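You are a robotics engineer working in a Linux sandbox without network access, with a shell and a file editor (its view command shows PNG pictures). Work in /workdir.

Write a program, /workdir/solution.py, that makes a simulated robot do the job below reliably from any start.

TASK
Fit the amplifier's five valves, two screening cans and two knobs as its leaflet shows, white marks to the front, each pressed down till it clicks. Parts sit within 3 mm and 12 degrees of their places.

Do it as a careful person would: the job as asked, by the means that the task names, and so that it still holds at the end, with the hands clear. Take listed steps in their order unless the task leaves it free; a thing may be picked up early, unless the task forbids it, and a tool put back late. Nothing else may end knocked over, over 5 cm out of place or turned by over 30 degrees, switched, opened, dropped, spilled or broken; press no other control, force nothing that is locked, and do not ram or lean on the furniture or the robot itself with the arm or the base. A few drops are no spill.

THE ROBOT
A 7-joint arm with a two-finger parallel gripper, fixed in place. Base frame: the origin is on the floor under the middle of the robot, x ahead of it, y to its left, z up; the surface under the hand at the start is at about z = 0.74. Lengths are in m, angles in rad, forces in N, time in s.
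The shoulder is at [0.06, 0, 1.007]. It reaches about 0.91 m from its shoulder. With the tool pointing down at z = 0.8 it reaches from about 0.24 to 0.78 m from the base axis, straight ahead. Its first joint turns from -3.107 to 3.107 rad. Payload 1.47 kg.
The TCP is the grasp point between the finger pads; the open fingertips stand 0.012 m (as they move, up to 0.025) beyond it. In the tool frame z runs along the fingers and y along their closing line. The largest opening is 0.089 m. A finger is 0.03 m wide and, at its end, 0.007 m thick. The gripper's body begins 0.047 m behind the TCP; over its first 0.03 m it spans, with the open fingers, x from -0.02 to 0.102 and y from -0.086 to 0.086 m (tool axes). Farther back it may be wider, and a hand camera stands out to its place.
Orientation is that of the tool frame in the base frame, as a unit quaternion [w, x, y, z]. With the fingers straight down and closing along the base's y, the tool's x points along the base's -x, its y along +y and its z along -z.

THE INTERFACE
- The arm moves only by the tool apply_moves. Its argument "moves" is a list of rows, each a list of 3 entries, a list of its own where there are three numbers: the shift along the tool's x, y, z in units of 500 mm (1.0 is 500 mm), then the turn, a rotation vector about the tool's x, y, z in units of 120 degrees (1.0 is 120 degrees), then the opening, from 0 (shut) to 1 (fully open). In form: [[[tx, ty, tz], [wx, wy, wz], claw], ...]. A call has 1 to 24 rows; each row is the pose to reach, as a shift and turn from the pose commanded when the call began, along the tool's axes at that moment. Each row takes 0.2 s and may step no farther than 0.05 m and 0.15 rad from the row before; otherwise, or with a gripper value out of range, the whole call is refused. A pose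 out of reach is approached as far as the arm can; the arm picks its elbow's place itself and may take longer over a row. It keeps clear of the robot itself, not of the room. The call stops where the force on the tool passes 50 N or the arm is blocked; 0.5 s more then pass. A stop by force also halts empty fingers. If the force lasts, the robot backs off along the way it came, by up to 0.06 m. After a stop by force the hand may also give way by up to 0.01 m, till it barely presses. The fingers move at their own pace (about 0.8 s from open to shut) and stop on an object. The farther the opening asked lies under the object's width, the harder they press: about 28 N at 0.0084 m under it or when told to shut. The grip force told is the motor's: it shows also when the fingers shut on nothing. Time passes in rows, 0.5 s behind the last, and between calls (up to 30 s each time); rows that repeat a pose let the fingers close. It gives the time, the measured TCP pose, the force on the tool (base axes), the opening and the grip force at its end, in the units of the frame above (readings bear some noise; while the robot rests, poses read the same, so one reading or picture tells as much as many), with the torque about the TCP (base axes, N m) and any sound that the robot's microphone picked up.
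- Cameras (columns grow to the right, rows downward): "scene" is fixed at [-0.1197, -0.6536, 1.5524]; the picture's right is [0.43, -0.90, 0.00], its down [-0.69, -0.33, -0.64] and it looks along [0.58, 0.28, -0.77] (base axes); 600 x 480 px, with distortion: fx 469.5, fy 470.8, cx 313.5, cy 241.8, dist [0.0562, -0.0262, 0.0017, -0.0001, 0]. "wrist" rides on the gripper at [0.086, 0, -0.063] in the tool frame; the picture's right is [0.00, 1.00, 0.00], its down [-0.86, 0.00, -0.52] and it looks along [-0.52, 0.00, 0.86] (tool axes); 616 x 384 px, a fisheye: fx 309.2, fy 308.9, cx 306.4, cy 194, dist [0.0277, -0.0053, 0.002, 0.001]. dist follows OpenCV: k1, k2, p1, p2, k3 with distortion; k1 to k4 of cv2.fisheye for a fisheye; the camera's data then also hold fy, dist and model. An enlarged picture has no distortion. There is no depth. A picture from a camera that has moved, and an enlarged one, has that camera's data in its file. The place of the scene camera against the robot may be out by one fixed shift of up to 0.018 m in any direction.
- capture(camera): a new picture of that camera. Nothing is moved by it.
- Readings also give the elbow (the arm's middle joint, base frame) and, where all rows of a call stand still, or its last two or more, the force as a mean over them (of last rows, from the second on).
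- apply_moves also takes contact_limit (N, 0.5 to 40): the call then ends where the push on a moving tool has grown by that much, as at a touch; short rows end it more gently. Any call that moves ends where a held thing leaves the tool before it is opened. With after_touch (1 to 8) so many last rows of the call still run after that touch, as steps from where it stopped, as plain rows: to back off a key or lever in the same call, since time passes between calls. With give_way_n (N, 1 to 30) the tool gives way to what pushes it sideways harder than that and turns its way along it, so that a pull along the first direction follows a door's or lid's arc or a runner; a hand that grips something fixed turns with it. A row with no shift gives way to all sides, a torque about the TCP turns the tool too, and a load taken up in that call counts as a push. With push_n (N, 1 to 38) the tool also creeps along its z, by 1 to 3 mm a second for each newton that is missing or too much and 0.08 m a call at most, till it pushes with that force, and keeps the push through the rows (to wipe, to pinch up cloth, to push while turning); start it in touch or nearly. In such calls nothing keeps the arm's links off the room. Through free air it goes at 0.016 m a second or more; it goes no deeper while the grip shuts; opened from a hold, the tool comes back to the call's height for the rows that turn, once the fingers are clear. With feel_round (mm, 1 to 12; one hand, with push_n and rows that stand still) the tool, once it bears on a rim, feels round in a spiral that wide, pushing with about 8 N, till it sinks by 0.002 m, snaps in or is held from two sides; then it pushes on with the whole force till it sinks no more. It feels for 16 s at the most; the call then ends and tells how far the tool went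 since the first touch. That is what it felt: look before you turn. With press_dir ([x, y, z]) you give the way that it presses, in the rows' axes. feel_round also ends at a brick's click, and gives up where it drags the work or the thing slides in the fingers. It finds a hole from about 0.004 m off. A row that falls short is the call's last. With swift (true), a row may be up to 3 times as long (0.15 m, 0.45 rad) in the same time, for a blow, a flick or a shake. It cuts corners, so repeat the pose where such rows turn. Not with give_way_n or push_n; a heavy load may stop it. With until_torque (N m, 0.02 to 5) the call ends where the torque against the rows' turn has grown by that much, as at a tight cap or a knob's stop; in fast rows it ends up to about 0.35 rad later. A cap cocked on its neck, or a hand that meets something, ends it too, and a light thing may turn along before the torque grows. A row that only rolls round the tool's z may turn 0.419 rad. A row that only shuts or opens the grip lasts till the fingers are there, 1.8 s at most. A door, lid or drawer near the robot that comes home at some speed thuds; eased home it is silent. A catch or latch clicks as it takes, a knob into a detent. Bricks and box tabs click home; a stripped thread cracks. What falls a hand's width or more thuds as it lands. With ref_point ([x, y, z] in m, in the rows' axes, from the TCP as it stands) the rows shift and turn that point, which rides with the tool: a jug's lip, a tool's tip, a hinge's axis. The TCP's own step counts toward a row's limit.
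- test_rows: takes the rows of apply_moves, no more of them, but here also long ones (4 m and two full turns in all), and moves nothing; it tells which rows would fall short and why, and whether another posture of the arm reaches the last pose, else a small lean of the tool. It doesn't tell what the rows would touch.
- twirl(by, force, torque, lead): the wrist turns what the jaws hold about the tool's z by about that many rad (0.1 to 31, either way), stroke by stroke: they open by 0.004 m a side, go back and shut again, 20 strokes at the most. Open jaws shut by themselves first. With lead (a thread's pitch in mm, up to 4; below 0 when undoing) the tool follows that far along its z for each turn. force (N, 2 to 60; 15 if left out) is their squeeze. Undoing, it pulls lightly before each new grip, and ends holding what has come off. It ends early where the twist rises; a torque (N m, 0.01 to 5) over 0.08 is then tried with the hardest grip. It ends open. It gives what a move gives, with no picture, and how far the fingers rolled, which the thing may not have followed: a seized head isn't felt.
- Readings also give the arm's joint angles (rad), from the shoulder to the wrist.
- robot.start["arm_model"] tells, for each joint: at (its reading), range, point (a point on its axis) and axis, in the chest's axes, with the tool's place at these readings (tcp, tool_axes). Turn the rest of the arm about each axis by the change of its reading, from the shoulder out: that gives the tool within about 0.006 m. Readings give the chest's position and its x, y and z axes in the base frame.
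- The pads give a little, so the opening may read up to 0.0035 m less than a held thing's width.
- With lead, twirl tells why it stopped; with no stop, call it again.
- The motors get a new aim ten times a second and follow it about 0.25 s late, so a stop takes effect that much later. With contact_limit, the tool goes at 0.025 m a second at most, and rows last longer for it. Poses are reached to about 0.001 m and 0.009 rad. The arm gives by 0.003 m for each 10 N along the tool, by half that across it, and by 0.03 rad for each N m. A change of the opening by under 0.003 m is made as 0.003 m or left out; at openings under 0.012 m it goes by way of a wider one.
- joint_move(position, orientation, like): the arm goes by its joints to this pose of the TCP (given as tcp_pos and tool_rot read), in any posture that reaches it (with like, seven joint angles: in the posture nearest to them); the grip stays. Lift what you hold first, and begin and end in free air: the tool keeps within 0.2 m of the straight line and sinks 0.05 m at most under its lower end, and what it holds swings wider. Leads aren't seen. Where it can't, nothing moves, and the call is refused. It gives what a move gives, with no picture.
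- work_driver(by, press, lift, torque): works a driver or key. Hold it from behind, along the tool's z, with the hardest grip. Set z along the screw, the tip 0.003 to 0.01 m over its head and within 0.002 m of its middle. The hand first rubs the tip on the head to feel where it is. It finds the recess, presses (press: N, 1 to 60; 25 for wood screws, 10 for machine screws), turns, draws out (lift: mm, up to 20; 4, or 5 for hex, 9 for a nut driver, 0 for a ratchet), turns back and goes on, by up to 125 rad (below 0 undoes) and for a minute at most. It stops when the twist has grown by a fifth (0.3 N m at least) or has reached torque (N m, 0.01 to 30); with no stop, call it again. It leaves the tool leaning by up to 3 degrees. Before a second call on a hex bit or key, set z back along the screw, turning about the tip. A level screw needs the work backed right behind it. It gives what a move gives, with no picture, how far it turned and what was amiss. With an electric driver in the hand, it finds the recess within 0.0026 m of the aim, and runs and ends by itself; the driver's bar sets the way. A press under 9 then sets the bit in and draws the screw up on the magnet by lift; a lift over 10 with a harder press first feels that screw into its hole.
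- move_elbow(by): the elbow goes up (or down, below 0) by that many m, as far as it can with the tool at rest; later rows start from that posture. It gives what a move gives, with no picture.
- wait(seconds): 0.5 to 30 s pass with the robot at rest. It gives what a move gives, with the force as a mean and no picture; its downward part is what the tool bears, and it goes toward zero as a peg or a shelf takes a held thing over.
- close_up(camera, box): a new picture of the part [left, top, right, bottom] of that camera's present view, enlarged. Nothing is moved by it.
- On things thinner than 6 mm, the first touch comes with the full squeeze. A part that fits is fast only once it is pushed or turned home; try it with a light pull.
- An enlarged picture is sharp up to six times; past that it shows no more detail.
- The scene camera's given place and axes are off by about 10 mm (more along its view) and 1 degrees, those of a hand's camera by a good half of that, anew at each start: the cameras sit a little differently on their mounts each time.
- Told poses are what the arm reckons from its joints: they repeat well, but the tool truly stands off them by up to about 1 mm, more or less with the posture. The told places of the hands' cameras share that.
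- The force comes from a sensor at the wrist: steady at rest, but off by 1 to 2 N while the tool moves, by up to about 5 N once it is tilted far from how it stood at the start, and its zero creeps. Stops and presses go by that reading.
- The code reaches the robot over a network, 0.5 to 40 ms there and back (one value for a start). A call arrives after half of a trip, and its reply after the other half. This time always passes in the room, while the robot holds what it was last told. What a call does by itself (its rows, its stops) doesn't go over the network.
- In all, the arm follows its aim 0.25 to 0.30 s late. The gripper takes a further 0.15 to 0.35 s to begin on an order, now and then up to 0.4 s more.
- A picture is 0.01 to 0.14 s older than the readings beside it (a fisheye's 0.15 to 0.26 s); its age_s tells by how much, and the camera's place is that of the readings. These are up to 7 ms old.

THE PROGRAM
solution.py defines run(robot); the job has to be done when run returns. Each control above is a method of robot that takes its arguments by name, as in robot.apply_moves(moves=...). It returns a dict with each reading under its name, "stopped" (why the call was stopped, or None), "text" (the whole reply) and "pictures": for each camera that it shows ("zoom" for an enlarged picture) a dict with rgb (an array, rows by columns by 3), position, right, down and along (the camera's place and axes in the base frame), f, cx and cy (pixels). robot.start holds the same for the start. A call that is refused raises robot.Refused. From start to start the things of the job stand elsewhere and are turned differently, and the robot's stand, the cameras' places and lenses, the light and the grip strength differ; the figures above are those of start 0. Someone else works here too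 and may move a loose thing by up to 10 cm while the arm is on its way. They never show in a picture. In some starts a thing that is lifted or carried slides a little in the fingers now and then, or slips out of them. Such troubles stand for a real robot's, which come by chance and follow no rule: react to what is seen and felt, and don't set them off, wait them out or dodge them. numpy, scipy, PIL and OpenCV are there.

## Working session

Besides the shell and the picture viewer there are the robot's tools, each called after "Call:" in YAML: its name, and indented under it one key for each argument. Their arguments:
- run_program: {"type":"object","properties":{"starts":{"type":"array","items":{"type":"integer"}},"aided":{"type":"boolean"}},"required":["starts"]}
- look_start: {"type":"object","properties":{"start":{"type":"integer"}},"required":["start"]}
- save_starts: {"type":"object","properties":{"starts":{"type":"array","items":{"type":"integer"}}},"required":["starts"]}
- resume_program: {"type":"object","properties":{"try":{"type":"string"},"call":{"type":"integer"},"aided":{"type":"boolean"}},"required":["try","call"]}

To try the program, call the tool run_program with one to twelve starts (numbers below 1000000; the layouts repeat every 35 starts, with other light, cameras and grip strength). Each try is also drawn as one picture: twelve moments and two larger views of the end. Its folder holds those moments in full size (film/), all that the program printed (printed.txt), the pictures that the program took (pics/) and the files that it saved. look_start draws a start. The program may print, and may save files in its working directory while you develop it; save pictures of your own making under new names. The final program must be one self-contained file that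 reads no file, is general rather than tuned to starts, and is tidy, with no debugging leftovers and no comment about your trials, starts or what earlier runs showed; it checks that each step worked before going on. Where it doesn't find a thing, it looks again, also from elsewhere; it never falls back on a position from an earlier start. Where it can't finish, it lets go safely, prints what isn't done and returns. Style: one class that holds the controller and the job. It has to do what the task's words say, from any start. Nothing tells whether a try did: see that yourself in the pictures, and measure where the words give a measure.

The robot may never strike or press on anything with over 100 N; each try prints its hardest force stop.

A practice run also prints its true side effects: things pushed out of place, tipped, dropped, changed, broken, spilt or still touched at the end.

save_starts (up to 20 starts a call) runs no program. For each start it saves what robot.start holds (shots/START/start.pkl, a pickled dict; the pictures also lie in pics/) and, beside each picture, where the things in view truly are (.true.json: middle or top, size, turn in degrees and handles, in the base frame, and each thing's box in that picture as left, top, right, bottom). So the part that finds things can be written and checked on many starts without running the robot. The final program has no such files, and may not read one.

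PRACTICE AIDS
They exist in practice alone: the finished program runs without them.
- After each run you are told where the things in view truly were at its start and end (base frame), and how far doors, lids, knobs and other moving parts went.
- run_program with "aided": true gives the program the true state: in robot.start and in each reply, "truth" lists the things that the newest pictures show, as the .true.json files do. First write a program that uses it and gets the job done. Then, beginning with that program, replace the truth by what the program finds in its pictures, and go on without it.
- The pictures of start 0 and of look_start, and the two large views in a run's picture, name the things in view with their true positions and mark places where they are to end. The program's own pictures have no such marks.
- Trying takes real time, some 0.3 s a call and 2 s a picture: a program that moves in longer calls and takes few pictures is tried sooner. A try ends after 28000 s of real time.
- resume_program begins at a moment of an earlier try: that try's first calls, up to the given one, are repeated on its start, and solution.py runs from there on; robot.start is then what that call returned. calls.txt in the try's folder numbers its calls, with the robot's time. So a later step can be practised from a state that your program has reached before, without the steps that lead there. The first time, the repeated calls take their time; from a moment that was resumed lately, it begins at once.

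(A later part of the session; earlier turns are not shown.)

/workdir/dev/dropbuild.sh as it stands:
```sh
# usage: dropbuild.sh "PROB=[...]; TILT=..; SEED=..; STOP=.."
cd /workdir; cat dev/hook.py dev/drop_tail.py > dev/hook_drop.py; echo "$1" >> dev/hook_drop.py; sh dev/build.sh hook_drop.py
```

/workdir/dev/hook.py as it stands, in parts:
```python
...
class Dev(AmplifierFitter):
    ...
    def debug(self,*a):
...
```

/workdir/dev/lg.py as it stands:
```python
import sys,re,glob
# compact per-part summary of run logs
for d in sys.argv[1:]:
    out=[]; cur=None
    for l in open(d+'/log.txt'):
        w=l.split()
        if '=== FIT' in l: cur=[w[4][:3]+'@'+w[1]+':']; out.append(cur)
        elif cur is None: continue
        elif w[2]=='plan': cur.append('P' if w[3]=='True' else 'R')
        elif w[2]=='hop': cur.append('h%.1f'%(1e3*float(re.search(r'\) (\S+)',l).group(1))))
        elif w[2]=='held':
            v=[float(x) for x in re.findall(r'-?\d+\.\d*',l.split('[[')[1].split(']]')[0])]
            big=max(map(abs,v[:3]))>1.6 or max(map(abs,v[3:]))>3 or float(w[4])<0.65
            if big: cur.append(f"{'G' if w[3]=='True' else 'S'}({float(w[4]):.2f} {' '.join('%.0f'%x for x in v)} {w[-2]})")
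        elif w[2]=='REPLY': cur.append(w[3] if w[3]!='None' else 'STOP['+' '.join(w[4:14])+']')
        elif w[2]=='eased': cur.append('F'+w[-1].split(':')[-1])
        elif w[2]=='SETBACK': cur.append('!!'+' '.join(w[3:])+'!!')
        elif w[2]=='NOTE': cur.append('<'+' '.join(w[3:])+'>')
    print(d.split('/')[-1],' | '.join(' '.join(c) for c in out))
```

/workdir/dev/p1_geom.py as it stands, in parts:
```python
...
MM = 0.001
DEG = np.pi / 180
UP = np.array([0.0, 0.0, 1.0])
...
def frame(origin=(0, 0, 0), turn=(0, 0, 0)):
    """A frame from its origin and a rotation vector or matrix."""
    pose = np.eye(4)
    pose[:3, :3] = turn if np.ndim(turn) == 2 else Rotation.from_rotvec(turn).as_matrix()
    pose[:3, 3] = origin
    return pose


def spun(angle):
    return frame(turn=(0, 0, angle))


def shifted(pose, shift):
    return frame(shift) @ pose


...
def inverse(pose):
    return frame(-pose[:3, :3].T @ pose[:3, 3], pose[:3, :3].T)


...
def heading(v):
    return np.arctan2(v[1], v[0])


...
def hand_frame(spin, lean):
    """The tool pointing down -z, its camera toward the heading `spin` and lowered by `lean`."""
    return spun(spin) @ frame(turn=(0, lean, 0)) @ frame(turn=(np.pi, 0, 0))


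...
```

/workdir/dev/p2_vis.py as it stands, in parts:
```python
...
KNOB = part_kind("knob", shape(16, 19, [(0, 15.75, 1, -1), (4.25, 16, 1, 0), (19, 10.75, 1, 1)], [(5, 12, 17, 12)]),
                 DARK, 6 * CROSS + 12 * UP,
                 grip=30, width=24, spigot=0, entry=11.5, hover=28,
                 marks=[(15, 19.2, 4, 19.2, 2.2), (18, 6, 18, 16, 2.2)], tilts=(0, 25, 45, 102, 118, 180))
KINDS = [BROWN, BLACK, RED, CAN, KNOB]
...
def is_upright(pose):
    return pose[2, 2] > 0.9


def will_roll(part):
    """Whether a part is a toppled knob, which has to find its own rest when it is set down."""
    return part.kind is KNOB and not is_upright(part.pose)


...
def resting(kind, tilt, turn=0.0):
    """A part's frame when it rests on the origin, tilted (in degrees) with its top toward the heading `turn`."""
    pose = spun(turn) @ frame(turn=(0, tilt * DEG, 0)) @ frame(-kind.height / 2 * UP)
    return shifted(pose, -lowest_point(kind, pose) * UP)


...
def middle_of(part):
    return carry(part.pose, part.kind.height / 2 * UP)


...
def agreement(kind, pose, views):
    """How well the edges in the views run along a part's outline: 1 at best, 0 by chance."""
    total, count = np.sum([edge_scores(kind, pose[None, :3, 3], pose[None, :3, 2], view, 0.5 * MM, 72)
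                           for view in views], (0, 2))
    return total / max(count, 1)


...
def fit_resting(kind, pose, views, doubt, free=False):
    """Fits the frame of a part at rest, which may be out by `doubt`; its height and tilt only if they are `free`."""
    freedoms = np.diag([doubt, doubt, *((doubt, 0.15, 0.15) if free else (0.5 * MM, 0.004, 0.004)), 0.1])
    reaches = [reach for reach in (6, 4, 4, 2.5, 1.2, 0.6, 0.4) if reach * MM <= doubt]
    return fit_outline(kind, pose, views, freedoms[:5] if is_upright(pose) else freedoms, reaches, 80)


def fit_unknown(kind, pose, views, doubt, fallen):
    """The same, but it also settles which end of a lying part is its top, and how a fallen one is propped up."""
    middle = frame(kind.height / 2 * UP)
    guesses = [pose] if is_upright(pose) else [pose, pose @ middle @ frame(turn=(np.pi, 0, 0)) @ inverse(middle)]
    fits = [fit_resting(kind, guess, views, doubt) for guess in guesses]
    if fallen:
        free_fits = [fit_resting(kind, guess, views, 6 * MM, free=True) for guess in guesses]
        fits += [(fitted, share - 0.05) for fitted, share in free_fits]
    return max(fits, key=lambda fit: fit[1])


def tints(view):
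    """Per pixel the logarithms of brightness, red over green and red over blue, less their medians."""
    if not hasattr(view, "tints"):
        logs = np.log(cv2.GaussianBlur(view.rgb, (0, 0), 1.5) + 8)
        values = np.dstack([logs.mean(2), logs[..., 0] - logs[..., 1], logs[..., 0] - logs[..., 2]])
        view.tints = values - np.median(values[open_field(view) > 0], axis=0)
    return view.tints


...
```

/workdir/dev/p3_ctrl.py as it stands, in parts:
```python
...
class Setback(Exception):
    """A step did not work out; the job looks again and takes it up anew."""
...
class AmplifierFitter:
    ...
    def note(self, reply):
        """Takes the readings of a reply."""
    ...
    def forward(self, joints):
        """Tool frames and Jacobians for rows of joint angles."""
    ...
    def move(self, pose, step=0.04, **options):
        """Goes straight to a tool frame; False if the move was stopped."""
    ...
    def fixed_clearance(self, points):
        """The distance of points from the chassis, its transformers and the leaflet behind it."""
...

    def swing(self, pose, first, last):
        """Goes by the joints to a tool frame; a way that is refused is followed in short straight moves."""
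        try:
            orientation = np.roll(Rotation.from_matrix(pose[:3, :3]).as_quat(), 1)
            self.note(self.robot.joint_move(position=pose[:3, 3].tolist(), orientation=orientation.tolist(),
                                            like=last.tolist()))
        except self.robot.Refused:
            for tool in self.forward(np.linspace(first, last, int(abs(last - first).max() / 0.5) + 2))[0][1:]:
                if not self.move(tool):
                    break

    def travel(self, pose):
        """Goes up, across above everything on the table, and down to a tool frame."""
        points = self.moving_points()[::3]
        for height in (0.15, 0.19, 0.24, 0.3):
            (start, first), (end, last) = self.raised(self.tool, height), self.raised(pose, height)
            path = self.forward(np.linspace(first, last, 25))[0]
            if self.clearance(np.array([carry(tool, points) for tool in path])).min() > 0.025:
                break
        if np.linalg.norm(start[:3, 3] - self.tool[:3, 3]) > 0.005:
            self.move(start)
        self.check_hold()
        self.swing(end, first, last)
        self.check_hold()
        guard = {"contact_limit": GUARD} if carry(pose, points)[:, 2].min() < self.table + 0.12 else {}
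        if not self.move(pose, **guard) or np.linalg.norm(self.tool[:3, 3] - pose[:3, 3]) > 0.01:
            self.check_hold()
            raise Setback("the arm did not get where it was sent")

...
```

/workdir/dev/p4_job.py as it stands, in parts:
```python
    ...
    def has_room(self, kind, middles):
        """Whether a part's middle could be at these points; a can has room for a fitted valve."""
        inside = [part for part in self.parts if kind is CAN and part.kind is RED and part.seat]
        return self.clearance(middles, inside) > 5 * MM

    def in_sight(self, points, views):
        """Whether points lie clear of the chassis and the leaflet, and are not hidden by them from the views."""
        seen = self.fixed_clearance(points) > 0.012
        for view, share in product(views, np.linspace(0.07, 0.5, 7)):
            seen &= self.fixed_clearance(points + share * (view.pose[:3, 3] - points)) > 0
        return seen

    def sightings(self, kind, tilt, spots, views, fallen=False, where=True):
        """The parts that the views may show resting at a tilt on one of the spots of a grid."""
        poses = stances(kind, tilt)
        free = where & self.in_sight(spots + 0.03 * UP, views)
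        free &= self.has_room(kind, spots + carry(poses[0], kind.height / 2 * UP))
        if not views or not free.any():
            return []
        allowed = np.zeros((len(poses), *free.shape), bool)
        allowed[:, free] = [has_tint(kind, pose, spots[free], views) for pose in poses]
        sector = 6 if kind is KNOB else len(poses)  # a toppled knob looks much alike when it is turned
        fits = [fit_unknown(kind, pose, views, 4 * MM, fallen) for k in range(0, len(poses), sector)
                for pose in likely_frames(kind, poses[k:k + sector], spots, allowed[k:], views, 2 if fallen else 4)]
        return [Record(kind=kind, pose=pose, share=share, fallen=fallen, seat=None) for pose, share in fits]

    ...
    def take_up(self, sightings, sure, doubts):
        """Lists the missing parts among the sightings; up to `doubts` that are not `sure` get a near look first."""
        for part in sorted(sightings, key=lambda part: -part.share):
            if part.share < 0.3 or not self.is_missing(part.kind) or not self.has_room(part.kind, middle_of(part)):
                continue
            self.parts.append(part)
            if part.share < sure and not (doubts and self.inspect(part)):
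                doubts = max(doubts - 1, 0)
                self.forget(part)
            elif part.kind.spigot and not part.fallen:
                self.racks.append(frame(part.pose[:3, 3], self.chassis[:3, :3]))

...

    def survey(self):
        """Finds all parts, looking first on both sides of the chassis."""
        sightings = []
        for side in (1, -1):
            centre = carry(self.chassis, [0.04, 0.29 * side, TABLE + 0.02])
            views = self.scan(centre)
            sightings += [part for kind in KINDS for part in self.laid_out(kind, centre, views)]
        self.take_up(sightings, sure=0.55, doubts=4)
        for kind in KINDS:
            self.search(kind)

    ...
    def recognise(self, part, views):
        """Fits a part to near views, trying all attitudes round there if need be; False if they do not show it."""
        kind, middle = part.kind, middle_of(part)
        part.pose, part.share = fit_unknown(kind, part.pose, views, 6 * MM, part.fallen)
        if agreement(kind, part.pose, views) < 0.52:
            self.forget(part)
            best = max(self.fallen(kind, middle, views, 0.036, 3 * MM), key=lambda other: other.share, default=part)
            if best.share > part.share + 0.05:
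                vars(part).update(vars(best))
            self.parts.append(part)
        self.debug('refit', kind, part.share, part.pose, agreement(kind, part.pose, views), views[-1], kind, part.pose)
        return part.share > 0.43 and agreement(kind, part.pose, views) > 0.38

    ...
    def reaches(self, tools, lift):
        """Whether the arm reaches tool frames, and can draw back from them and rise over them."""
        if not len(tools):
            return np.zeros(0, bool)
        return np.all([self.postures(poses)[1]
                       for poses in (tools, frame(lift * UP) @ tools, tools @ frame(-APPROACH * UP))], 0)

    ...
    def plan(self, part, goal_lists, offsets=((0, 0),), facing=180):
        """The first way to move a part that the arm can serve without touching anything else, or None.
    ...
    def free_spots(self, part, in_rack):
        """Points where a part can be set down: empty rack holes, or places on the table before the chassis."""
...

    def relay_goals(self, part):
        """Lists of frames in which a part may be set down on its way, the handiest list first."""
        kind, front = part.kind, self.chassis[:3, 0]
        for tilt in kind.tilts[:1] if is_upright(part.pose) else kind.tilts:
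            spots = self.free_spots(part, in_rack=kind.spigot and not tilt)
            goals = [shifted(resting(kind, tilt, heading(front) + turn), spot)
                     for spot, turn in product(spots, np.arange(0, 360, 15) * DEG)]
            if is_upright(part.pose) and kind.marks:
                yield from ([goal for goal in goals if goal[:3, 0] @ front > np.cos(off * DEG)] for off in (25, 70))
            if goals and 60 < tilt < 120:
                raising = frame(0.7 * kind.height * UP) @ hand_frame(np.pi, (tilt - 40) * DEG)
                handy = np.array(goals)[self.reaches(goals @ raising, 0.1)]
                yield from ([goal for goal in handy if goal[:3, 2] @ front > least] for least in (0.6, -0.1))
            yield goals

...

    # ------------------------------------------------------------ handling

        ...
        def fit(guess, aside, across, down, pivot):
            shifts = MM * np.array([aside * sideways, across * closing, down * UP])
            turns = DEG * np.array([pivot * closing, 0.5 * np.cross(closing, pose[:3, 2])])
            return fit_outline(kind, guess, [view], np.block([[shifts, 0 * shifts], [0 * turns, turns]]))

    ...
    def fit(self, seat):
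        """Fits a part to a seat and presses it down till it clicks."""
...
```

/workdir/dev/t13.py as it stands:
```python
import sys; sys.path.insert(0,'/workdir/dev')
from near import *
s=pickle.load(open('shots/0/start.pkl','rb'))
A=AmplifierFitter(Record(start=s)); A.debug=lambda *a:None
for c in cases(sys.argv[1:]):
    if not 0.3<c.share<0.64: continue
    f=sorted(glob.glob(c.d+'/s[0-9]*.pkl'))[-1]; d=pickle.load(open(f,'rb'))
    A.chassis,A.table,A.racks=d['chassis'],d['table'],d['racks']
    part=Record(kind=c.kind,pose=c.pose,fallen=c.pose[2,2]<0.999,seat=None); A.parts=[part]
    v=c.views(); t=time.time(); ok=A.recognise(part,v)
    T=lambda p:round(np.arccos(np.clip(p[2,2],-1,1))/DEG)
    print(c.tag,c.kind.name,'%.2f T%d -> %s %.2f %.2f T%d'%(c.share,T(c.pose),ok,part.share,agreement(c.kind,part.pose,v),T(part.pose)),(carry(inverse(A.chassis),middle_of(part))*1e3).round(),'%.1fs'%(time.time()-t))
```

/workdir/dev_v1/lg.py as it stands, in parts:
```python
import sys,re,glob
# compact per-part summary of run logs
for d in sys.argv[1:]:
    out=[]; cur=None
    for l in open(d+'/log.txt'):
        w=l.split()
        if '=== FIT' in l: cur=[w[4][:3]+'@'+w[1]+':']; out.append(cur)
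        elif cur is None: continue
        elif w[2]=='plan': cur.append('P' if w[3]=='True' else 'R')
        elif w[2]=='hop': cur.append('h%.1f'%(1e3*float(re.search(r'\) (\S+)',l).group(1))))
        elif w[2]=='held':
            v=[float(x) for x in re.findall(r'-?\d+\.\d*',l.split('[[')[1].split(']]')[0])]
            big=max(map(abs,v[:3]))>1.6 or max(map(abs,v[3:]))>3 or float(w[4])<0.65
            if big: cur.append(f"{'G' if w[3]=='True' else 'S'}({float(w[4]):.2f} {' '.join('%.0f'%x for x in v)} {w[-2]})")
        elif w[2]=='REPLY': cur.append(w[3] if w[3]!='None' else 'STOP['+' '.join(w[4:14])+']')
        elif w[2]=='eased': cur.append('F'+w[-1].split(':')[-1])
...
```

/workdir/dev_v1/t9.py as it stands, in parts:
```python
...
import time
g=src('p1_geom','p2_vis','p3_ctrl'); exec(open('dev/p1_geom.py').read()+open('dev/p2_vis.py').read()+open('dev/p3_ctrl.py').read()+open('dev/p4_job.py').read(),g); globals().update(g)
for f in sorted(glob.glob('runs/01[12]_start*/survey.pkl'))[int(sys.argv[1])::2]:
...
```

```bash
cd /workdir; python - <<'E'
p='dev/p2_vis.py'; s=open(p).read()
old=s[s.index("def fit_unknown("):s.index("def tints(view)")]
new='''def fit_unknown(kind, pose, views, doubt, fallen):
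    """Also settles which end of a lying part is its top, and how a fallen one is propped up: (frame, score)."""
    middle = frame(kind.height / 2 * UP)
    guesses = [pose] if is_upright(pose) else [pose, pose @ middle @ frame(turn=(np.pi, 0, 0)) @ inverse(middle)]
    fits = []
    for guess, free in product(guesses, {False, fallen}):
        fitted, share = fit_resting(kind, guess, views, 6 * MM if free else doubt, free)
        fits.append((fitted, (share + agreement(kind, fitted, views)) / 2 - 0.03 * free))
    return max(fits, key=lambda fit: fit[1])


'''
s=s.replace(old,new)
s=s.replace("tilts=(0, 25, 45, 102, 118, 180))","tilts=(0, 25, 45, 102, 180))")
open(p,'w').write(s)

p='dev/p4_job.py'; s=open(p).read()
s=s.replace("return [Record(kind=kind, pose=pose, share=share, fallen=fallen, seat=None) for pose, share in fits]","return [Record(kind=kind, pose=pose, score=score, fallen=fallen, seat=None) for pose, score in fits]")
s=s.replace("part.share","part.score").replace("other.share","other.score").replace("best.share","best.score")
s=s.replace("""        if agreement(kind, part.pose, views) < 0.52:
""","""        if part.score < 0.57:
""")
s=s.replace("""        self.debug('refit', kind, part.score, part.pose, agreement(kind, part.pose, views), views[-1], kind, part.pose)
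        return part.score > 0.43 and agreement(kind, part.pose, views) > 0.38
""","""        self.debug('refit', kind, part.score, part.pose, views[-1], kind, part.pose)
        return part.score > 0.47
""")
s=s.replace('''        """Whether points lie clear of the chassis and the leaflet, and are not hidden by them from the views."""
        seen = self.fixed_clearance(points) > 0.012
''','''        """Whether points lie within reach and clear of the chassis and the leaflet, and are not hidden by these."""
        distance = np.linalg.norm((points - self.shoulder)[..., :2], axis=-1)
        seen = (distance > 0.2) & (distance < 0.87) & (self.fixed_clearance(points) > 0.012)
''')
old=s[s.index("    def relay_goals(self, part):"):s.index("    # ------------------------------------------------------------ handling")]
new='''    def relay_goals(self, part, tilt):
        """Lists of frames in which a part may be set down at a tilt on its way, the handiest list first."""
        kind, front = part.kind, self.chassis[:3, 0]
        spots = self.free_spots(part, in_rack=kind.spigot and not tilt)
        goals = [shifted(resting(kind, tilt, heading(front) + turn), spot)
                 for spot, turn in product(spots, np.arange(0, 360, 15) * DEG)]
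        if is_upright(part.pose) and kind.marks:
            yield from ([goal for goal in goals if goal[:3, 0] @ front > np.cos(off * DEG)] for off in (25, 70))
        if goals and 60 < tilt < 120:
            raising = frame(0.7 * kind.height * UP) @ hand_frame(np.pi, (tilt - 40) * DEG)
            handy = np.array(goals)[self.reaches(goals @ raising, 0.1)]
            yield from ([goal for goal in handy if goal[:3, 2] @ front > least] for least in (0.6, -0.1))
        yield goals

    def plan_relay(self, part):
        """A way to set down elsewhere a part that cannot be fitted as it is."""
        kind, pose, leeways = part.kind, part.pose, [[(0, 0)]]
        if kind is KNOB:
            leeways += [[(6, 0), (-6, 0)]] + [[(0, 5), (0, -5)]] * will_roll(part)
        elif abs(pose[2, 2]) < 0.5:
            leeways += [[(0, 10), (0, -10)], [(0, 19), (0, -19)]]
        if is_upright(pose):
            tilts, spins = [0], [0]
        elif pose[2, 2] > -0.98:
            tilts, spins = kind.tilts, [heading(-pose[2, :3])]
        else:
            tilts, spins = [tilt for tilt in kind.tilts if tilt >= 90], np.arange(0, 360, 45) * DEG
        for offsets, tilt, spin in product(leeways, tilts, spins):
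            part.pose = pose @ spun(spin)
            if plan := self.plan(part, self.relay_goals(part, tilt), offsets):
                return plan
        raise Setback(f"the {kind.name} cannot be reached")

'''
s=s.replace(old,new)
open(p,'w').write(s)

p='dev/p3_ctrl.py'; s=open(p).read()
old=s[s.index("    def swing(self, pose, first, last):"):s.index("    def travel(self, pose):")]
new='''    def swing(self, pose, first, last, halvings=3):
        """Goes by the joints to a tool frame; a way that is refused is taken in halves."""
        try:
            orientation = np.roll(Rotation.from_matrix(pose[:3, :3]).as_quat(), 1)
            self.note(self.robot.joint_move(position=pose[:3, 3].tolist(), orientation=orientation.tolist(),
                                            like=last.tolist()))
        except self.robot.Refused as e:
            self.debug('SWING refused', halvings, e, first, last, self.joints)
            if halvings:
                middle = (first + last) / 2
                self.swing(self.forward(middle[None])[0][0], first, middle, halvings - 1)
                self.swing(pose, middle, last, halvings - 1)
            else:
                self.move(pose)

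'''
s=s.replace(old,new)
open(p,'w').write(s)
p='dev/hook.py'; s=open(p).read()
old=s[s.index("    def swing("):s.index("    def survey(")]
s=s.replace(old,"").replace("p.share","p.score")
open(p,'w').write(s)
E
sh dev/build.sh; python dev/t12.py; sed -i 's/part.share/part.score/' dev/t13.py; python dev/t13.py runs/029_start3[13] runs/029_start29 | cut -c1-110; grep -h -B3 -A2 SWING runs/02[4589]*/log.txt | cut -c1-220 | head -40
```

```text
[[549.1 -68.6 803.3] [  -0.    -0.  -179.4]] [('black valve', True), ('screening can', True), ('brown valve', True), ('black valve', True), ('red valve', True), ('knob', False), ('red valve', True), ('screening can', True)]
180 [172. 149. -62.] -> 102 lean 45 -33 aside [ 0. -0.  0.] roll 0 contact [-6.1 -0.  15.7] fall 5 0.2s
180 [172.  49. -62.] -> 102 lean 45 -31 aside [-0. -0.  0.] roll 0 contact [-6.1 -0.  15.7] fall 10 0.3s
180 [172. -51. -62.] -> 102 lean -15 63 aside [-0.  0.  0.] roll 0 contact [ 3.9 -0.  14.6] fall 7 0.6s
180 [ -75. -383.  -62.] -> 102 lean -15 59 aside [ 0. -0.  0.] roll 0 contact [ 3.9  0.  14.6] fall 12 1.4s
180 [124. 313. -62.] -> 102 lean -35 43 aside [0. 0. 0.] roll 0 contact [ 6.1 -0.  15.6] fall 7 0.2s
180 [148. 373. -62.] -> 102 lean 55 -23 aside [-0.  0.  0.] roll 0 contact [-6.1 -0.  15.3] fall 3 0.2s
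180 [ -45. -337.  -62.] -> 102 lean -25 53 aside [ 0. -0.  0.] roll 0 contact [ 6. -0. 15.] fall 8 0.8s
180 [ 92. 399. -62.] -> 102 lean -25 53 aside [0. 0. 0.] roll 0 contact [ 6. -0. 15.] fall 8 0.8s
180 [ 112. -334.  -62.] -> 102 lean -25 53 aside [ 0. -0.  0.] roll 0 contact [ 6. -0. 15.] fall 8 0.7s
180 [ 29. 347. -62.] -> 102 lean 55 -23 aside [ 0. -0.  0.] roll 0 contact [-6.1 -0.  15.3] fall 3 0.2s
180 [   7. -302.  -62.] -> 102 lean -25 53 aside [0. 0. 0.] roll 0 contact [ 6. -0. 15.] fall 8 0.5s
102 [172. 149. -62.] -> 25 lean 45 -32 aside [ 0. -0.  0.] roll 0 contact [-6.1  0.  17. ] fall 11 0.8s
102 [172.  49. -62.] -> 45 lean 5 62 aside [-0. -0.  0.] roll 0 contact [-1.2 -0.  14.2] fall 7 0.3s
102 [172. -51. -62.] -> 45 lean -5 52 aside [-0. -0.  0.] roll -15 contact [ 1.5 -0.  18.8] fall 10 0.5s
102 [ -56. -360.  -62.] -> 45 lean 25 -32 aside [-0.  0.  0.] roll 0 contact [-6.1  0.  15.9] fall 8 1.4s
102 [165. 221. -62.] -> 102 lean -4 -4 aside [-0. -0.  0.] roll -15 contact [ 1.1 -0.  18.7] fall -2 0.4s
102 [-38. 361. -62.] -> 25 lean 45 -32 aside [-0.  0.  0.] roll 0 contact [-6.1  0.  17. ] fall 11 0.7s
102 [-55. 267. -62.] the knob cannot be reached 1.6s
102 [-24. 389. -62.] -> 45 lean 25 -32 aside [-0. -0.  0.] roll 0 contact [-6.1  0.  15.9] fall 8 1.1s
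102 [-50. 386. -62.] -> 25 lean -35 42 aside [-0. -0.  0.] roll 0 contact [ 6.1  0.  16.6] fall 14 0.6s
102 [  94. -390.  -62.] -> 25 lean 45 -32 aside [-0. -0.  0.] roll 0 contact [-6.1  0.  17. ] fall 11 0.8s
102 [132. 305. -62.] -> 25 lean 45 -32 aside [ 0. -0.  0.] roll 0 contact [-6.1  0.  17. ] fall 11 0.8s
029_start31 d7 knob 0.49 T0 -> True 0.68 0.70 T102 [ 133. -276.  -48.] 10.5s
029_start31 d11 knob 0.46 T0 -> True 0.80 0.73 T100 [ 133. -276.  -49.] 10.6s
029_start31 d20 knob 0.41 T0 -> True 0.78 0.71 T102 [189. -86. -48.] 2.0s
029_start31 d21 knob 0.42 T180 -> True 0.78 0.71 T102 [189. -86. -48.] 2.0s
029_start31 d24 knob 0.31 T83 -> False 0.31 0.16 T102 [-55. 162.  23.] 11.2s
029_start31 d27 knob 0.40 T0 -> True 0.77 0.68 T102 [189. -86. -48.] 1.9s
029_start31 d28 knob 0.39 T3 -> True 0.73 0.69 T101 [189. -86. -49.] 2.1s
029_start31 d30 knob 0.40 T0 -> True 0.76 0.71 T102 [189. -87. -48.] 2.0s
029_start31 d37 knob 0.42 T0 -> True 0.73 0.69 T101 [189. -87. -48.] 2.3s
029_start31 d60 knob 0.39 T0 -> True 0.70 0.62 T102 [ 184. -107.  -49.] 2.0s
029_start31 d61 knob 0.30 T77 -> False 0.38 0.30 T78 [  70. -180.  -24.] 10.7s
029_start31 d62 knob 0.38 T75 -> True 0.59 0.54 T87 [  23. -220.    7.] 10.8s
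029_start33 d26 knob 0.53 T176 -> True 0.50 0.47 T176 [133. 257. -52.] 11.0s
029_start33 d32 knob 0.46 T0 -> False 0.27 0.06 T0 [389. -82. -53.] 0.2s
029_start33 d34 knob 0.47 T0 -> False 0.27 0.07 T0 [389. -83. -53.] 0.2s
029_start33 d36 knob 0.44 T0 -> False 0.26 0.07 T0 [389. -82. -53.] 0.2s
029_start33 d38 knob 0.47 T0 -> False 0.25 0.04 T0 [389. -83. -52.] 0.2s
029_start33 d40 knob 0.45 T0 -> False 0.26 0.09 T0 [390. -83. -53.] 0.2s
029_start29 d9 knob 0.51 T0 -> True 0.76 0.71 T102 [ 209. -186.  -48.] 2.7s
029_start29 d13 knob 0.52 T0 -> True 0.78 0.71 T102 [ 208. -187.  -48.] 2.6s
029_start29 d25 knob 0.34 T102 -> False 0.45 0.43 T3 [  16. -221.  -27.] 11.0s
029_start29 d32 knob 0.31 T0 -> False 0.34 0.32 T102 [ -55. -336.  -47.] 3.1s
029_start29 d33 knob 0.36 T78 -> False 0.44 0.33 T180 [ -68. -222.   -7.] 11.4s
029_start29 d37 knob 0.33 T78 -> False 0.45 0.40 T12 [  3. 251. -31.] 11.4s
029_start29 d40 knob 0.41 T0 -> False 0.36 0.28 T110 [393. 157. -47.] 2.2s
029_start29 d46 knob 0.33 T78 -> True 0.48 0.44 T0 [  16. -224.  -30.] 11.3s
029_start29 d51 knob 0.42 T0 -> False 0.43 0.37 T102 [  65. -748.  -47.] 3.1s
029_start29 d52 knob 0.47 T78 -> False 0.36 0.22 T78 [  65. -747.  -47.] 3.2s
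029_start29 d65 knob 0.49 T78 -> False 0.39 0.33 T102 [  68. -745.  -47.] 3.2s
029_start29 d66 knob 0.46 T78 -> False 0.34 0.22 T78 [  64. -748.  -47.] 3.3s
029_start29 d67 knob 0.49 T78 -> False 0.40 0.37 T166 [  69. -750.  -57.] 3.3s
029_start29 d68 knob 0.42 T78 -> False 0.39 0.36 T165 [  69. -751.  -56.] 3.3s
029_start29 d70 knob 0.42 T102 -> False 0.36 0.26 T102 [  65. -747.  -46.] 3.4s
339s c258 plan False [[11.4 -0.  61.3] [  -0. -115.   -0.]] [[ 390.7 -271.   740.3] [-0.  0. 64.]]
343s c262 refit screening can 0.9085 [[-0.3  0.4 -0.1] [-0.2  0.1  0. ]] d27 0.0634
355s c271 held True 0.8767 [[ 0.2 -0.4 -0.1] [0. 0. 0.]] d28 0.0409
372s c282 SWING fallback [ 0.45  0.1   0.    2.07 -0.42  0.66 -2.21] [-0.15  0.03  0.    2.22 -1.04  1.52  2.31] [ 0.14  0.04 -0.29  2.22 -1.04  1.51  2.3 ]
374s c284 held False 0.8291 [[-0.9 -0.8  0.4] [-0.1 -0.  -0. ]] d29 0.0409
374s c284 goal None 0.0008 [[210. 100. -62.] [   0.    0. -116.]]
--
376s c276 plan True [[ 0.  0. 68.] [-79.2 137.1  16.8]] [[588.5 400.3 786.9] [  0.   0. -90.]]
385s c280 refit screening can 0.9458 [[ 0.1 -0.3  1.2] [-0. -0.  0.]] d27 0.0632
399s c292 held True 0.9031 [[0.6 0.4 0.1] [-0.1 -0.2  0. ]] d28 0.0408
416s c303 SWING fallback [0.85 0.81 0.   0.91 0.09 1.01 2.91] [ 0.78  0.58  0.    1.23 -0.42  1.25 -1.72] [ 0.47  0.62  0.48  1.2  -0.7   1.34 -1.6 ]
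418s c305 held False 0.8917 [[-0.8 -0.2 -0.3] [-0.1  0.2  0. ]] d29 0.0408
418s c305 landmark  0.9487 [[-0.4 -0.1 -0. ] [0. 0. 0.]] d30 0.0408
--
364s c272 plan False [[11.3 -0.  61.3] [  -0. -115.   -0.]] [[490.6 -18.9 739.1] [ 0.  -0.  60.2]]
369s c276 refit screening can 0.8898 [[-1.1 -1.4  0.5] [ 0.   0.1 -0. ]] d27 0.0627
383s c289 held True 0.9103 [[ 1.   0.  -0.6] [-0.1  0.  -0. ]] d28 0.0409
400s c300 SWING fallback [ 0.57  0.52  0.    1.58 -0.45  0.79 -2.04] [ 0.35  0.55  0.    1.58 -0.67  1.94  2.52] [ 1.11  0.85 -1.04  1.63 -0.22  1.71  2.12]
401s c302 held False 0.7804 [[ 0.2 -0.7  0.2] [-0.1  0.   0. ]] d29 0.0409
401s c302 goal None 0.0014 [[210. -50. -62.] [  -0.    -0.  -119.6]]
--
366s c275 plan False [[12.  -0.  61.6] [  -0. -115.   -0.]] [[490.7 -18.6 738.8] [ 0.   0.  59.9]]
373s c279 refit screening can 0.8955 [[ 0.2 -0.4 -0.6] [0.2 0.  0. ]] d28 0.0627
386s c290 held True 0.9224 [[ 0.7  0.5 -0.3] [-0.1  0.1  0. ]] d29 0.0409
403s c301 SWING fallback [ 0.57  0.52  0.    1.58 -0.44  0.79 -2.05] [ 0.35  0.56  0.    1.57 -0.67  1.95  2.52] [ 1.11  0.85 -1.05  1.62 -0.22  1.72  2.12]
404s c303 held False 0.7872 [[ 0.4 -0.2  0.2] [0.  0.1 0. ]] d30 0.0409
404s c303 goal None 0.0006 [[210. -50. -62.] [   0.    -0.  -119.8]]
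--
437s c327 plan True [[ 0.  0. 68.] [ 97.2 126.7 -20.7]] [[ 637.5 -289.8  786.1] [ 0.  0. 90.]]
441s c331 refit screening can 0.8100 [[-0.4  0.9 -0.6] [-0.   0.1 -0. ]] d35 0.0623
455s c344 held True 0.8409 [[ 0.5 -0.9  0.2] [ 0.1  0.1 -0. ]] d36 0.0401
473s c354 SWING fallback [-0.53  0.92  0.    0.81 -0.33  1.13 -2.26] [-0.55  0.4   0.    1.65  0.4   0.83  2.1 ] [-0.13  0.45 -0.5   1.63  0.65  0.92  1.96]
474s c356 held False 0.9432 [[  0.7  -2.1 -18.1] [-1.6 -0.1  0. ]] d37 0.0401
474s c356 landmark  0.8839 [[-0.4  0.2 -0.1] [0. 0. 0.]] d38 0.0401
```

```bash
cd /workdir; python - <<'E'
p='dev/p4_job.py'; s=open(p).read()
s=s.replace('''        return [Record(kind=kind, pose=pose, score=score, fallen=fallen, seat=None) for pose, score in fits]
''','''        parts = [Record(kind=kind, pose=pose, score=score, fallen=fallen, seat=None) for pose, score in fits]
        return [part for part in parts if self.has_room(kind, middle_of(part))]
''')
open(p,'w').write(s)
E
sh dev/dropbuild.sh "PROB=[0.6,0.45,0.45,0.45,0.45,0.5,0.5,0.4,0.4]; TILT=0.15; SEED=1; STOP=1"
```

```text
(no output)
```

Call:
run_program:
  starts: [25,27,29,31,33,34]
  aided: true

```text
start 25: the program ran to its end; ended at 812 s after 558 calls; force stops 0; side effects: none; picture: runs/031_start25/film.png
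truly, at the start (base frame, m): brown based valve middle [0.595, 0.158, 0.798], turned -77.0 degrees; black based valve middle [0.521, 0.167, 0.796], turned -47.0 degrees; black based valve middle [0.65, -0.305, 0.796], turned -145.0 degrees; red valve middle [0.575, -0.299, 0.784], turned -60.0 degrees; red valve middle [0.446, 0.175, 0.784], turned -132.0 degrees; screening can middle [0.677, 0.285, 0.78], turned -89.0 degrees; screening can middle [0.631, -0.399, 0.76], turned -146.0 degrees; pointer knob middle [0.54, 0.276, 0.749], turned -179.0 degrees; pointer knob middle [0.451, -0.342, 0.749], turned -43.0 degrees; short valve rack middle [0.612, -0.302, 0.751], turned -95.0 degrees
truly, at the end (base frame, m): brown based valve middle [0.656, -0.07, 0.838], turned -89.0 degrees; black based valve middle [0.588, -0.03, 0.836], turned -90.0 degrees; black based valve middle [0.588, -0.11, 0.836], turned -90.0 degrees; red valve middle [0.588, -0.19, 0.824], turned -89.0 degrees; red valve middle [0.588, 0.05, 0.824], turned -89.0 degrees; screening can middle [0.588, 0.05, 0.826], turned 120.0 degrees; screening can middle [0.588, -0.19, 0.826], turned -17.0 degrees; pointer knob middle [0.531, 0.01, 0.799], turned -90.0 degrees; pointer knob middle [0.531, -0.15, 0.799], turned -90.0 degrees; amplifier chassis middle [0.6, -0.07, 0.792], turned -90.0 degrees; short valve rack middle [0.612, -0.302, 0.751], turned -95.0 degrees; amplifier leaflet middle [0.851, 0.011, 0.873], turned -90.0 degrees; long valve rack middle [0.521, 0.167, 0.751], turned -97.0 degrees
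Setback: the screening can slipped out of the fingers.

start 27: the program ran to its end; ended at 2457 s after 609 calls; force stops 0; side effects: none; picture: runs/031_start27/film.png
truly, at the start (base frame, m): brown based valve middle [0.666, 0.156, 0.798], turned -70.0 degrees; black based valve middle [0.591, 0.156, 0.796], turned -40.0 degrees; black based valve middle [0.609, -0.295, 0.796], turned -141.0 degrees; red valve middle [0.534, -0.294, 0.784], turned -56.0 degrees; red valve middle [0.516, 0.156, 0.784], turned -125.0 degrees; screening can middle [0.625, 0.273, 0.76], turned -41.0 degrees; screening can middle [0.568, -0.387, 0.78], turned -77.0 degrees; pointer knob middle [0.366, 0.197, 0.749], turned -169.0 degrees; pointer knob middle [0.39, -0.309, 0.749], turned -52.0 degrees; amplifier chassis middle [0.6, -0.07, 0.792], turned -90.0 degrees; short valve rack middle [0.571, -0.295, 0.751], turned -91.0 degrees; long valve rack middle [0.591, 0.156, 0.751], turned -90.0 degrees
truly, at the end (base frame, m): brown based valve middle [0.673, 0.259, 0.759], turned 61.0 degrees; black based valve middle [0.591, 0.156, 0.796], turned -40.0 degrees; black based valve middle [0.609, -0.295, 0.796], turned -141.0 degrees; red valve middle [0.534, -0.294, 0.784], turned -56.0 degrees; red valve middle [0.516, 0.156, 0.784], turned -125.0 degrees; screening can middle [0.842, 0.567, 0.76], turned -142.0 degrees; screening can middle [0.568, -0.387, 0.78], turned -77.0 degrees; pointer knob middle [0.366, 0.197, 0.749], turned -169.0 degrees; pointer knob middle [0.39, -0.309, 0.749], turned -52.0 degrees; long valve rack middle [0.591, 0.156, 0.751], turned -90.0 degrees; amplifier chassis middle [0.6, -0.07, 0.792], turned -90.0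 degrees; spool of wire middle [0.91, 0.33, 0.76], turned -90.0 degrees; amplifier leaflet middle [0.866, -0.085, 0.873], turned -92.0 degrees
Setback: the brown valve slipped out of the fingers.
Setback: the brown valve was not where it had been.
Setback: a brown valve is nowhere to be seen.
FAILED 0 brown valve

start 29: the program ran to its end; ended at 515 s after 169 calls; force stops 0; side effects: none; picture: runs/031_start29/film.png
truly, at the start (base frame, m): brown based valve middle [0.612, 0.207, 0.798], turned -72.0 degrees; black based valve middle [0.537, 0.21, 0.796], turned -42.0 degrees; black based valve middle [0.547, -0.27, 0.796], turned -140.0 degrees; red valve middle [0.472, -0.27, 0.784], turned -55.0 degrees; red valve middle [0.462, 0.213, 0.784], turned -127.0 degrees; screening can middle [0.599, 0.328, 0.76], turned 165.0 degrees; screening can middle [0.601, -0.384, 0.78], turned -111.0 degrees; pointer knob middle [0.322, 0.192, 0.749], turned -123.0 degrees; pointer knob middle [0.533, -0.39, 0.749], turned -16.0 degrees; amplifier chassis middle [0.55, -0.02, 0.792], turned -90.0 degrees; long valve rack middle [0.537, 0.21, 0.751], turned -92.0 degrees
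truly, at the end (base frame, m): brown based valve middle [0.585, 0.196, 0.781], turned -62.0 degrees; black based valve middle [0.537, 0.21, 0.796], turned -42.0 degrees; black based valve middle [0.547, -0.27, 0.796], turned -140.0 degrees; red valve middle [0.472, -0.27, 0.784], turned -55.0 degrees; red valve middle [0.462, 0.213, 0.784], turned -127.0 degrees; screening can middle [0.599, 0.328, 0.76], turned 165.0 degrees; screening can middle [0.601, -0.384, 0.78], turned -111.0 degrees; pointer knob middle [0.322, 0.192, 0.749], turned -123.0 degrees; pointer knob middle [0.533, -0.39, 0.749], turned -16.0 degrees; long valve rack middle [0.537, 0.21, 0.751], turned -92.0 degrees; amplifier chassis middle [0.55, -0.02, 0.792], turned -90.0 degrees; spool of wire middle [0.86, 0.38, 0.76], turned -90.0 degrees; amplifier leaflet middle [0.815, -0.126, 0.873], turned -84.0 degrees
Setback: the brown valve slipped out of the fingers.
Setback: the brown valve cannot be reached.
Setback: the brown valve cannot be reached.
Setback: the brown valve cannot be reached.
Setback: the brown valve cannot be reached.
Setback: the brown valve cannot be reached.
FAILED 0 brown valve

start 31: the program ran to its end; ended at 1072 s after 651 calls; force stops 0; side effects: none; picture: runs/031_start31/film.png
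truly, at the start (base frame, m): brown based valve middle [0.714, 0.213, 0.798], turned -67.0 degrees; black based valve middle [0.639, 0.208, 0.796], turned -37.0 degrees; black based valve middle [0.771, -0.248, 0.796], turned -131.0 degrees; red valve middle [0.697, -0.261, 0.784], turned -46.0 degrees; red valve middle [0.564, 0.204, 0.784], turned -122.0 degrees; screening can middle [0.628, 0.3, 0.78], turned -101.0 degrees; screening can middle [0.63, -0.388, 0.78], turned -71.0 degrees; pointer knob middle [0.473, 0.317, 0.749], turned 177.0 degrees; pointer knob middle [0.533, -0.256, 0.749], turned -9.0 degrees; amplifier chassis middle [0.65, -0.02, 0.792], turned -90.0 degrees
truly, at the end (base frame, m): brown based valve middle [0.706, -0.02, 0.838], turned -89.0 degrees; black based valve middle [0.638, 0.02, 0.836], turned -90.0 degrees; black based valve middle [0.638, -0.06, 0.836], turned -89.0 degrees; red valve middle [0.638, -0.14, 0.824], turned -90.0 degrees; red valve middle [0.638, 0.1, 0.824], turned -90.0 degrees; screening can middle [0.638, 0.1, 0.826], turned 109.0 degrees; screening can middle [0.638, -0.14, 0.826], turned 130.0 degrees; pointer knob middle [0.581, -0.1, 0.799], turned -91.0 degrees; pointer knob middle [0.581, 0.06, 0.799], turned -86.0 degrees; amplifier chassis middle [0.65, -0.02, 0.792], turned -90.0 degrees; short valve rack middle [0.734, -0.255, 0.751], turned -81.0 degrees; long valve rack middle [0.639, 0.208, 0.751], turned -87.0 degrees; amplifier leaflet middle [0.915, 0.085, 0.873], turned -94.0 degrees
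Setback: the screening can slipped out of the fingers.
Setback: the knob was not where it had been.
Setback: the knob slipped out of the fingers.

start 33: the program ran to its end; ended at 578 s after 352 calls; force stops 0; side effects: none; picture: runs/031_start33/film.png
truly, at the start (base frame, m): brown based valve middle [0.664, 0.21, 0.798], turned -74.0 degrees; black based valve middle [0.589, 0.215, 0.796], turned -44.0 degrees; black based valve middle [0.601, -0.267, 0.796], turned -143.0 degrees; red valve middle [0.526, -0.263, 0.784], turned -58.0 degrees; red valve middle [0.514, 0.221, 0.784], turned -129.0 degrees; screening can middle [0.627, 0.341, 0.78], turned -80.0 degrees; screening can middle [0.584, -0.368, 0.78], turned -103.0 degrees; pointer knob middle [0.506, 0.338, 0.749], turned -122.0 degrees; pointer knob middle [0.372, -0.32, 0.749], turned -68.0 degrees; long valve rack middle [0.589, 0.215, 0.751], turned -94.0 degrees; amplifier chassis middle [0.6, -0.02, 0.792], turned -90.0 degrees
truly, at the end (base frame, m): brown based valve middle [0.656, -0.02, 0.838], turned -89.0 degrees; black based valve middle [0.588, 0.02, 0.836], turned -89.0 degrees; black based valve middle [0.588, -0.06, 0.836], turned -90.0 degrees; red valve middle [0.526, -0.263, 0.784], turned -58.0 degrees; red valve middle [0.551, 0.17, 0.755], turned -115.0 degrees; screening can middle [0.627, 0.341, 0.78], turned -80.0 degrees; screening can middle [0.584, -0.368, 0.78], turned -103.0 degrees; pointer knob middle [0.506, 0.338, 0.749], turned -122.0 degrees; pointer knob middle [0.372, -0.32, 0.749], turned -68.0 degrees; long valve rack middle [0.589, 0.216, 0.751], turned -94.0 degrees; amplifier chassis middle [0.6, -0.02, 0.792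], turned -90.0 degrees; amplifier leaflet middle [0.847, -0.056, 0.873], turned -98.0 degrees; spool of wire middle [0.91, 0.38, 0.76], turned -90.0 degrees
Setback: the brown valve slipped out of the fingers.
Setback: the red valve slipped out of the fingers.
Setback: the red valve cannot be reached.
Setback: the red valve cannot be reached.
Setback: the red valve cannot be reached.
Setback: the red valve cannot be reached.
Setback: the red valve cannot be reached.
FAILED 3 red valve

start 34: the program ran to its end; ended at 441 s after 200 calls; force stops 0; side effects: none; picture: runs/031_start34/film.png
truly, at the start (base frame, m): brown based valve middle [0.714, 0.223, 0.798], turned -66.0 degrees; black based valve middle [0.639, 0.217, 0.796], turned -36.0 degrees; black based valve middle [0.6, -0.261, 0.796], turned -148.0 degrees; red valve middle [0.525, -0.251, 0.784], turned -63.0 degrees; red valve middle [0.564, 0.212, 0.784], turned -121.0 degrees; screening can middle [0.612, 0.327, 0.78], turned -70.0 degrees; screening can middle [0.64, -0.387, 0.78], turned -79.0 degrees; pointer knob middle [0.414, 0.302, 0.749], turned -86.0 degrees; pointer knob middle [0.469, -0.351, 0.749], turned -43.0 degrees; short valve rack middle [0.562, -0.256, 0.751], turned -98.0 degrees; amplifier chassis middle [0.6, -0.02, 0.792], turned -90.0 degrees
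truly, at the end (base frame, m): brown based valve middle [0.656, -0.02, 0.838], turned -90.0 degrees; black based valve middle [0.611, 0.288, 0.756], turned 56.0 degrees; red valve middle [0.525, -0.251, 0.784], turned -63.0 degrees; red valve middle [0.564, 0.211, 0.784], turned -120.0 degrees; screening can middle [0.614, 0.328, 0.78], turned -69.0 degrees; pointer knob middle [0.414, 0.302, 0.749], turned -86.0 degrees; long valve rack middle [0.639, 0.217, 0.751], turned -86.0 degrees; amplifier chassis middle [0.6, -0.02, 0.792], turned -90.0 degrees; amplifier leaflet middle [0.908, 0.088, 0.873], turned -92.0 degrees; spool of wire middle [0.91, 0.38, 0.76], turned -90.0 degrees
Setback: the black valve slipped out of the fingers.
Setback: the black valve cannot be reached.
Setback: the black valve cannot be reached.
Setback: the black valve cannot be reached.
Setback: the black valve cannot be reached.
Setback: the black valve cannot be reached.
FAILED 1 black valve
```

```bash
cd /workdir; python dev/lg.py runs/031* | sed 's/|/\n   /g' | cut -c1-330; grep -h SWING runs/031*/log.txt | cut -c1-330
```

```text
031_start25 bro@c35: P h0.9 snap F24/6 
    bla@c82: P S(0.91 7 1 -14 2 -8 -2 d11) h2.3 snap F20/5 
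    bla@c131: P h1.3 snap F25/5 
    red@c176: P S(0.92 1 -1 -2 0 2 -3 d22) h1.4 snap F20/4 
    red@c218: P h12.4 h3.3 snap F20/2 
    scr@c266: P h1.8 F14/1 snap F28/4 
    scr@c339: R thud <dropped [ 13. -119. 23.] T0 [ 17. 314. -42.] T90> !!the screening can slipped out of the fingers!! 
    scr@c383: R P h16.0 h1.7 snap F15/4 
    kno@c467: P h9.7 h1.6 snap F22/4 
    kno@c516: P h0.6 snap F20/4
031_start27 bro@c35: P thud <dropped [ -73. -329. -43.] T85> !!the brown valve slipped out of the fingers!! 
    bro@c78: !!the brown valve was not where it had been!! 
    bro@c336: !!a brown valve is nowhere to be seen!! <FAILED [ -73. -329. -43.] T85>
031_start29 bro@c35: P thud <dropped [ -36. -215. -22.] T83> !!the brown valve slipped out of the fingers!! 
    bro@c80: !!the brown valve cannot be reached!! 
    bro@c135: !!the brown valve cannot be reached!! 
    bro@c143: !!the brown valve cannot be reached!! 
    bro@c151: !!the brown valve cannot be reached!! 
    bro@c159: !!the brown valve cannot be reached!! <FAILED [ -36. -215. -22.] T83>
031_start31 bro@c35: P G(0.83 -2 -0 0 0 -1 -0 d5) h-0.1 S(0.84 -2 -0 -4 1 -2 0 d7) snap F21/2 
    bla@c82: P h1.7 snap F22/5 
    bla@c130: P G(0.94 -2 -2 0 1 -1 1 d15) h1.4 snap F21/1 
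    red@c173: P h1.0 snap F22/4 
    red@c219: P h1.1 snap F24/3 
    scr@c262: P h1.8 snap F14/5 
    scr@c309: P thud <dropped [ 12. -121. 24.] T0 [-77. 366. -41.] T90> !!the screening can slipped out of the fingers!! 
    scr@c353: R R P h16.7 h3.7 S(0.95 -4 -0 -0 -0 4 -0 d52) snap F19/3 
    kno@c481: P !!the knob was not where it had been!! 
    kno@c521: P thud <dropped [ 239. -374. -53.] T0 [114. 205. -53.] T0> !!the knob slipped out of the fingers!! 
    kno@c565: P h10.1 h0.9 S(0.89 -1 0 -0 -0 -2 5 d66) snap F18/4 
    kno@c603: P h9.5 h2.2 snap F22/3
031_start33 bro@c35: P thud <dropped [-110. -301. -39.] T95> !!the brown valve slipped out of the fingers!! 
    bro@c72: R G(0.66 -0 -2 -3 -0 0 0 d10) <put T89 [177. 196. -42.] T85> R h1.2 <put T0 [ -63. -231. -3.] T0> P S(0.85 0 1 0 -0 -0 -8 d21) h0.9 snap F21/5 
    bla@c178: P h1.3 snap F24/4 
    bla@c223: P h1.1 snap F24/4 
    red@c267: P thud <dropped [ 75. 242. -17.] T0 [ 50. -191. -46.] T94> !!the red valve slipped out of the fingers!! 
    red@c308: !!the red valve cannot be reached!! 
    red@c315: !!the red valve cannot be reached!! 
    red@c323: !!the red valve cannot be reached!! 
    red@c331: !!the red valve cannot be reached!! 
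    red@c339: !!the red valve cannot be reached!! <FAILED [ 75. 242. -17.] T0 [ 50. -191. -46.] T94>
031_start34 bro@c35: P G(0.82 -1 2 -0 0 -0 0 d5) h0.2 snap F24/4 
    bla@c83: P thud <dropped [ -10. -309. -47.] T91 [ 0. 240. -7.] T0> !!the black valve slipped out of the fingers!! 
    bla@c127: !!the black valve cannot be reached!! 
    bla@c166: !!the black valve cannot be reached!! 
    bla@c174: !!the black valve cannot be reached!! 
    bla@c182: !!the black valve cannot be reached!! 
    bla@c190: !!the black valve cannot be reached!! <FAILED [ -10. -309. -47.] T91 [ 0. 240. -7.] T0>
```

```bash
cd /workdir; for s in 27 29 33 34; do ls runs/031_start$s/d*refit.jpg | tail -2; done; grep -vE "goal |hop|eased| off |chassis" runs/031_start27/log.txt | cut -c1-170 | sed -n 10,50p
```

```text
runs/031_start27/d093_refit.jpg
runs/031_start27/d094_refit.jpg
runs/031_start29/d020_refit.jpg
runs/031_start29/d021_refit.jpg
runs/031_start33/d041_refit.jpg
runs/031_start33/d042_refit.jpg
runs/031_start34/d022_refit.jpg
runs/031_start34/d023_refit.jpg
63s c35 part red valve [ 67. 224. -11.] tilt 0 0.5985 False
63s c35 part black valve [ -9. 225.   0.] tilt 0 0.5983 False
63s c35 === FIT brown valve [-56.   0.   0.]
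82s c41 refit brown valve 0.8107 [[665.9 156.9 761.4] [ 0.  -0.1 -0. ]] d3 0.0888
82s c41 plan True [[ 0.  0. 64.] [178.5  23.5   0. ]] [[655.6 -70.  801.7] [  0.   0. 180.]] [ 0. -0.  0.]
91s c44 refit brown valve 0.8544 [[ 0.  -0.  -0.1] [-0. -0. -0.]] d4 0.0627
102s c54 held True 0.8402 [[-0.1 -0.6 -0. ] [ 0.7 -0.3  0.6]] d5 0.0403
106s c56 REPLY thud None [[675.9 163.7 940.9] [-49.1 158.   38. ]] 0.0461 [ 0.    0.13 -0.4 ]
109s c58 NOTE dropped [ -73. -329.  -43.] T85
110s c59 SETBACK the brown valve slipped out of the fingers
121s c66 scan s6 2 13.2736
160s c72 refit brown valve 0.2624 [[597.  -13.3 819. ] [ 1.6 59.4 -0.2]] d7 0.0888
186s c78 refit brown valve 0.2760 [[620.9  30.2 855.9] [122.9  53.6 -78.2]] d8 0.0888
186s c78 === FIT brown valve [-56.   0.   0.]
211s c84 scan s9 2 61.0463
248s c90 refit brown valve 0.2401 [[655.3 -57.6 795.2] [ 49.8  51.  -78.2]] d10 0.0888
269s c96 refit brown valve 0.2366 [[664.2 -87.4 796.9] [-3.7 26.6 -0.7]] d11 0.0888
290s c102 scan s12 2 111.9244
332s c108 refit brown valve 0.1564 [[366.  198.2 740.1] [0.7 6.2 0. ]] d13 0.0888
345s c114 refit brown valve 0.2396 [[700.1 -18.6 855.6] [132.2  40.6 -84.2]] d14 0.0888
371s c120 scan s15 2 153.8351
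386s c126 refit brown valve 0.2839 [[511.3  83.  806.3] [-66.6  70.9  66.7]] d16 0.0888
425s c132 refit brown valve 0.3612 [[ 623.5 -295.2  794.8] [-1.3 22.7 -0.2]] d17 0.0888
445s c138 refit brown valve 0.3357 [[ 667.4 -268.6  798.8] [  86.6   16.7 -135.5]] d18 0.0888
468s c144 scan s19 2 238.3420
502s c150 refit brown valve 0.3332 [[ 609.2 -303.4  824.1] [-81.7  82.   59.2]] d20 0.0888
526s c156 refit brown valve 0.3052 [[ 588.7 -312.3  797.5] [-78.7  62.6  78.8]] d21 0.0888
550s c162 scan s22 2 294.1638
586s c168 refit brown valve 0.2839 [[652.   60.7 832.1] [148.1   9.8 -94.4]] d23 0.0888
608s c174 refit brown valve 0.2831 [[604.4  93.7 852.3] [ 76.   94.3 -48.5]] d24 0.0888
635s c180 scan s25 2 341.4040
657s c186 refit brown valve 0.3183 [[ 606.4 -294.7  826.9] [-10.3 117.7   6.9]] d26 0.0888
681s c192 refit brown valve 0.3188 [[ 617.4 -360.5  775.3] [-55.1  47.4  86.8]] d27 0.0888
705s c198 scan s28 2 380.8676
726s c204 refit brown valve 0.3263 [[586.8 150.9 814.3] [-38.   67.9  50.5]] d29 0.0888
748s c210 scan s30 2 403.4966
786s c216 refit brown valve 0.3067 [[ 628.2 -216.3  815.2] [-25.7  10.7 133. ]] d31 0.0888
812s c222 scan s32 2 444.4490
850s c228 refit brown valve 0.2660 [[669.3  -6.  813. ] [ 12.5  22.7 -43.7]] d33 0.0888
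870s c235 refit brown valve 0.3017 [[624.8 155.6 808. ] [119.9  57.1 -76.5]] d34 0.0888
902s c242 scan s35 2 511.5065
```

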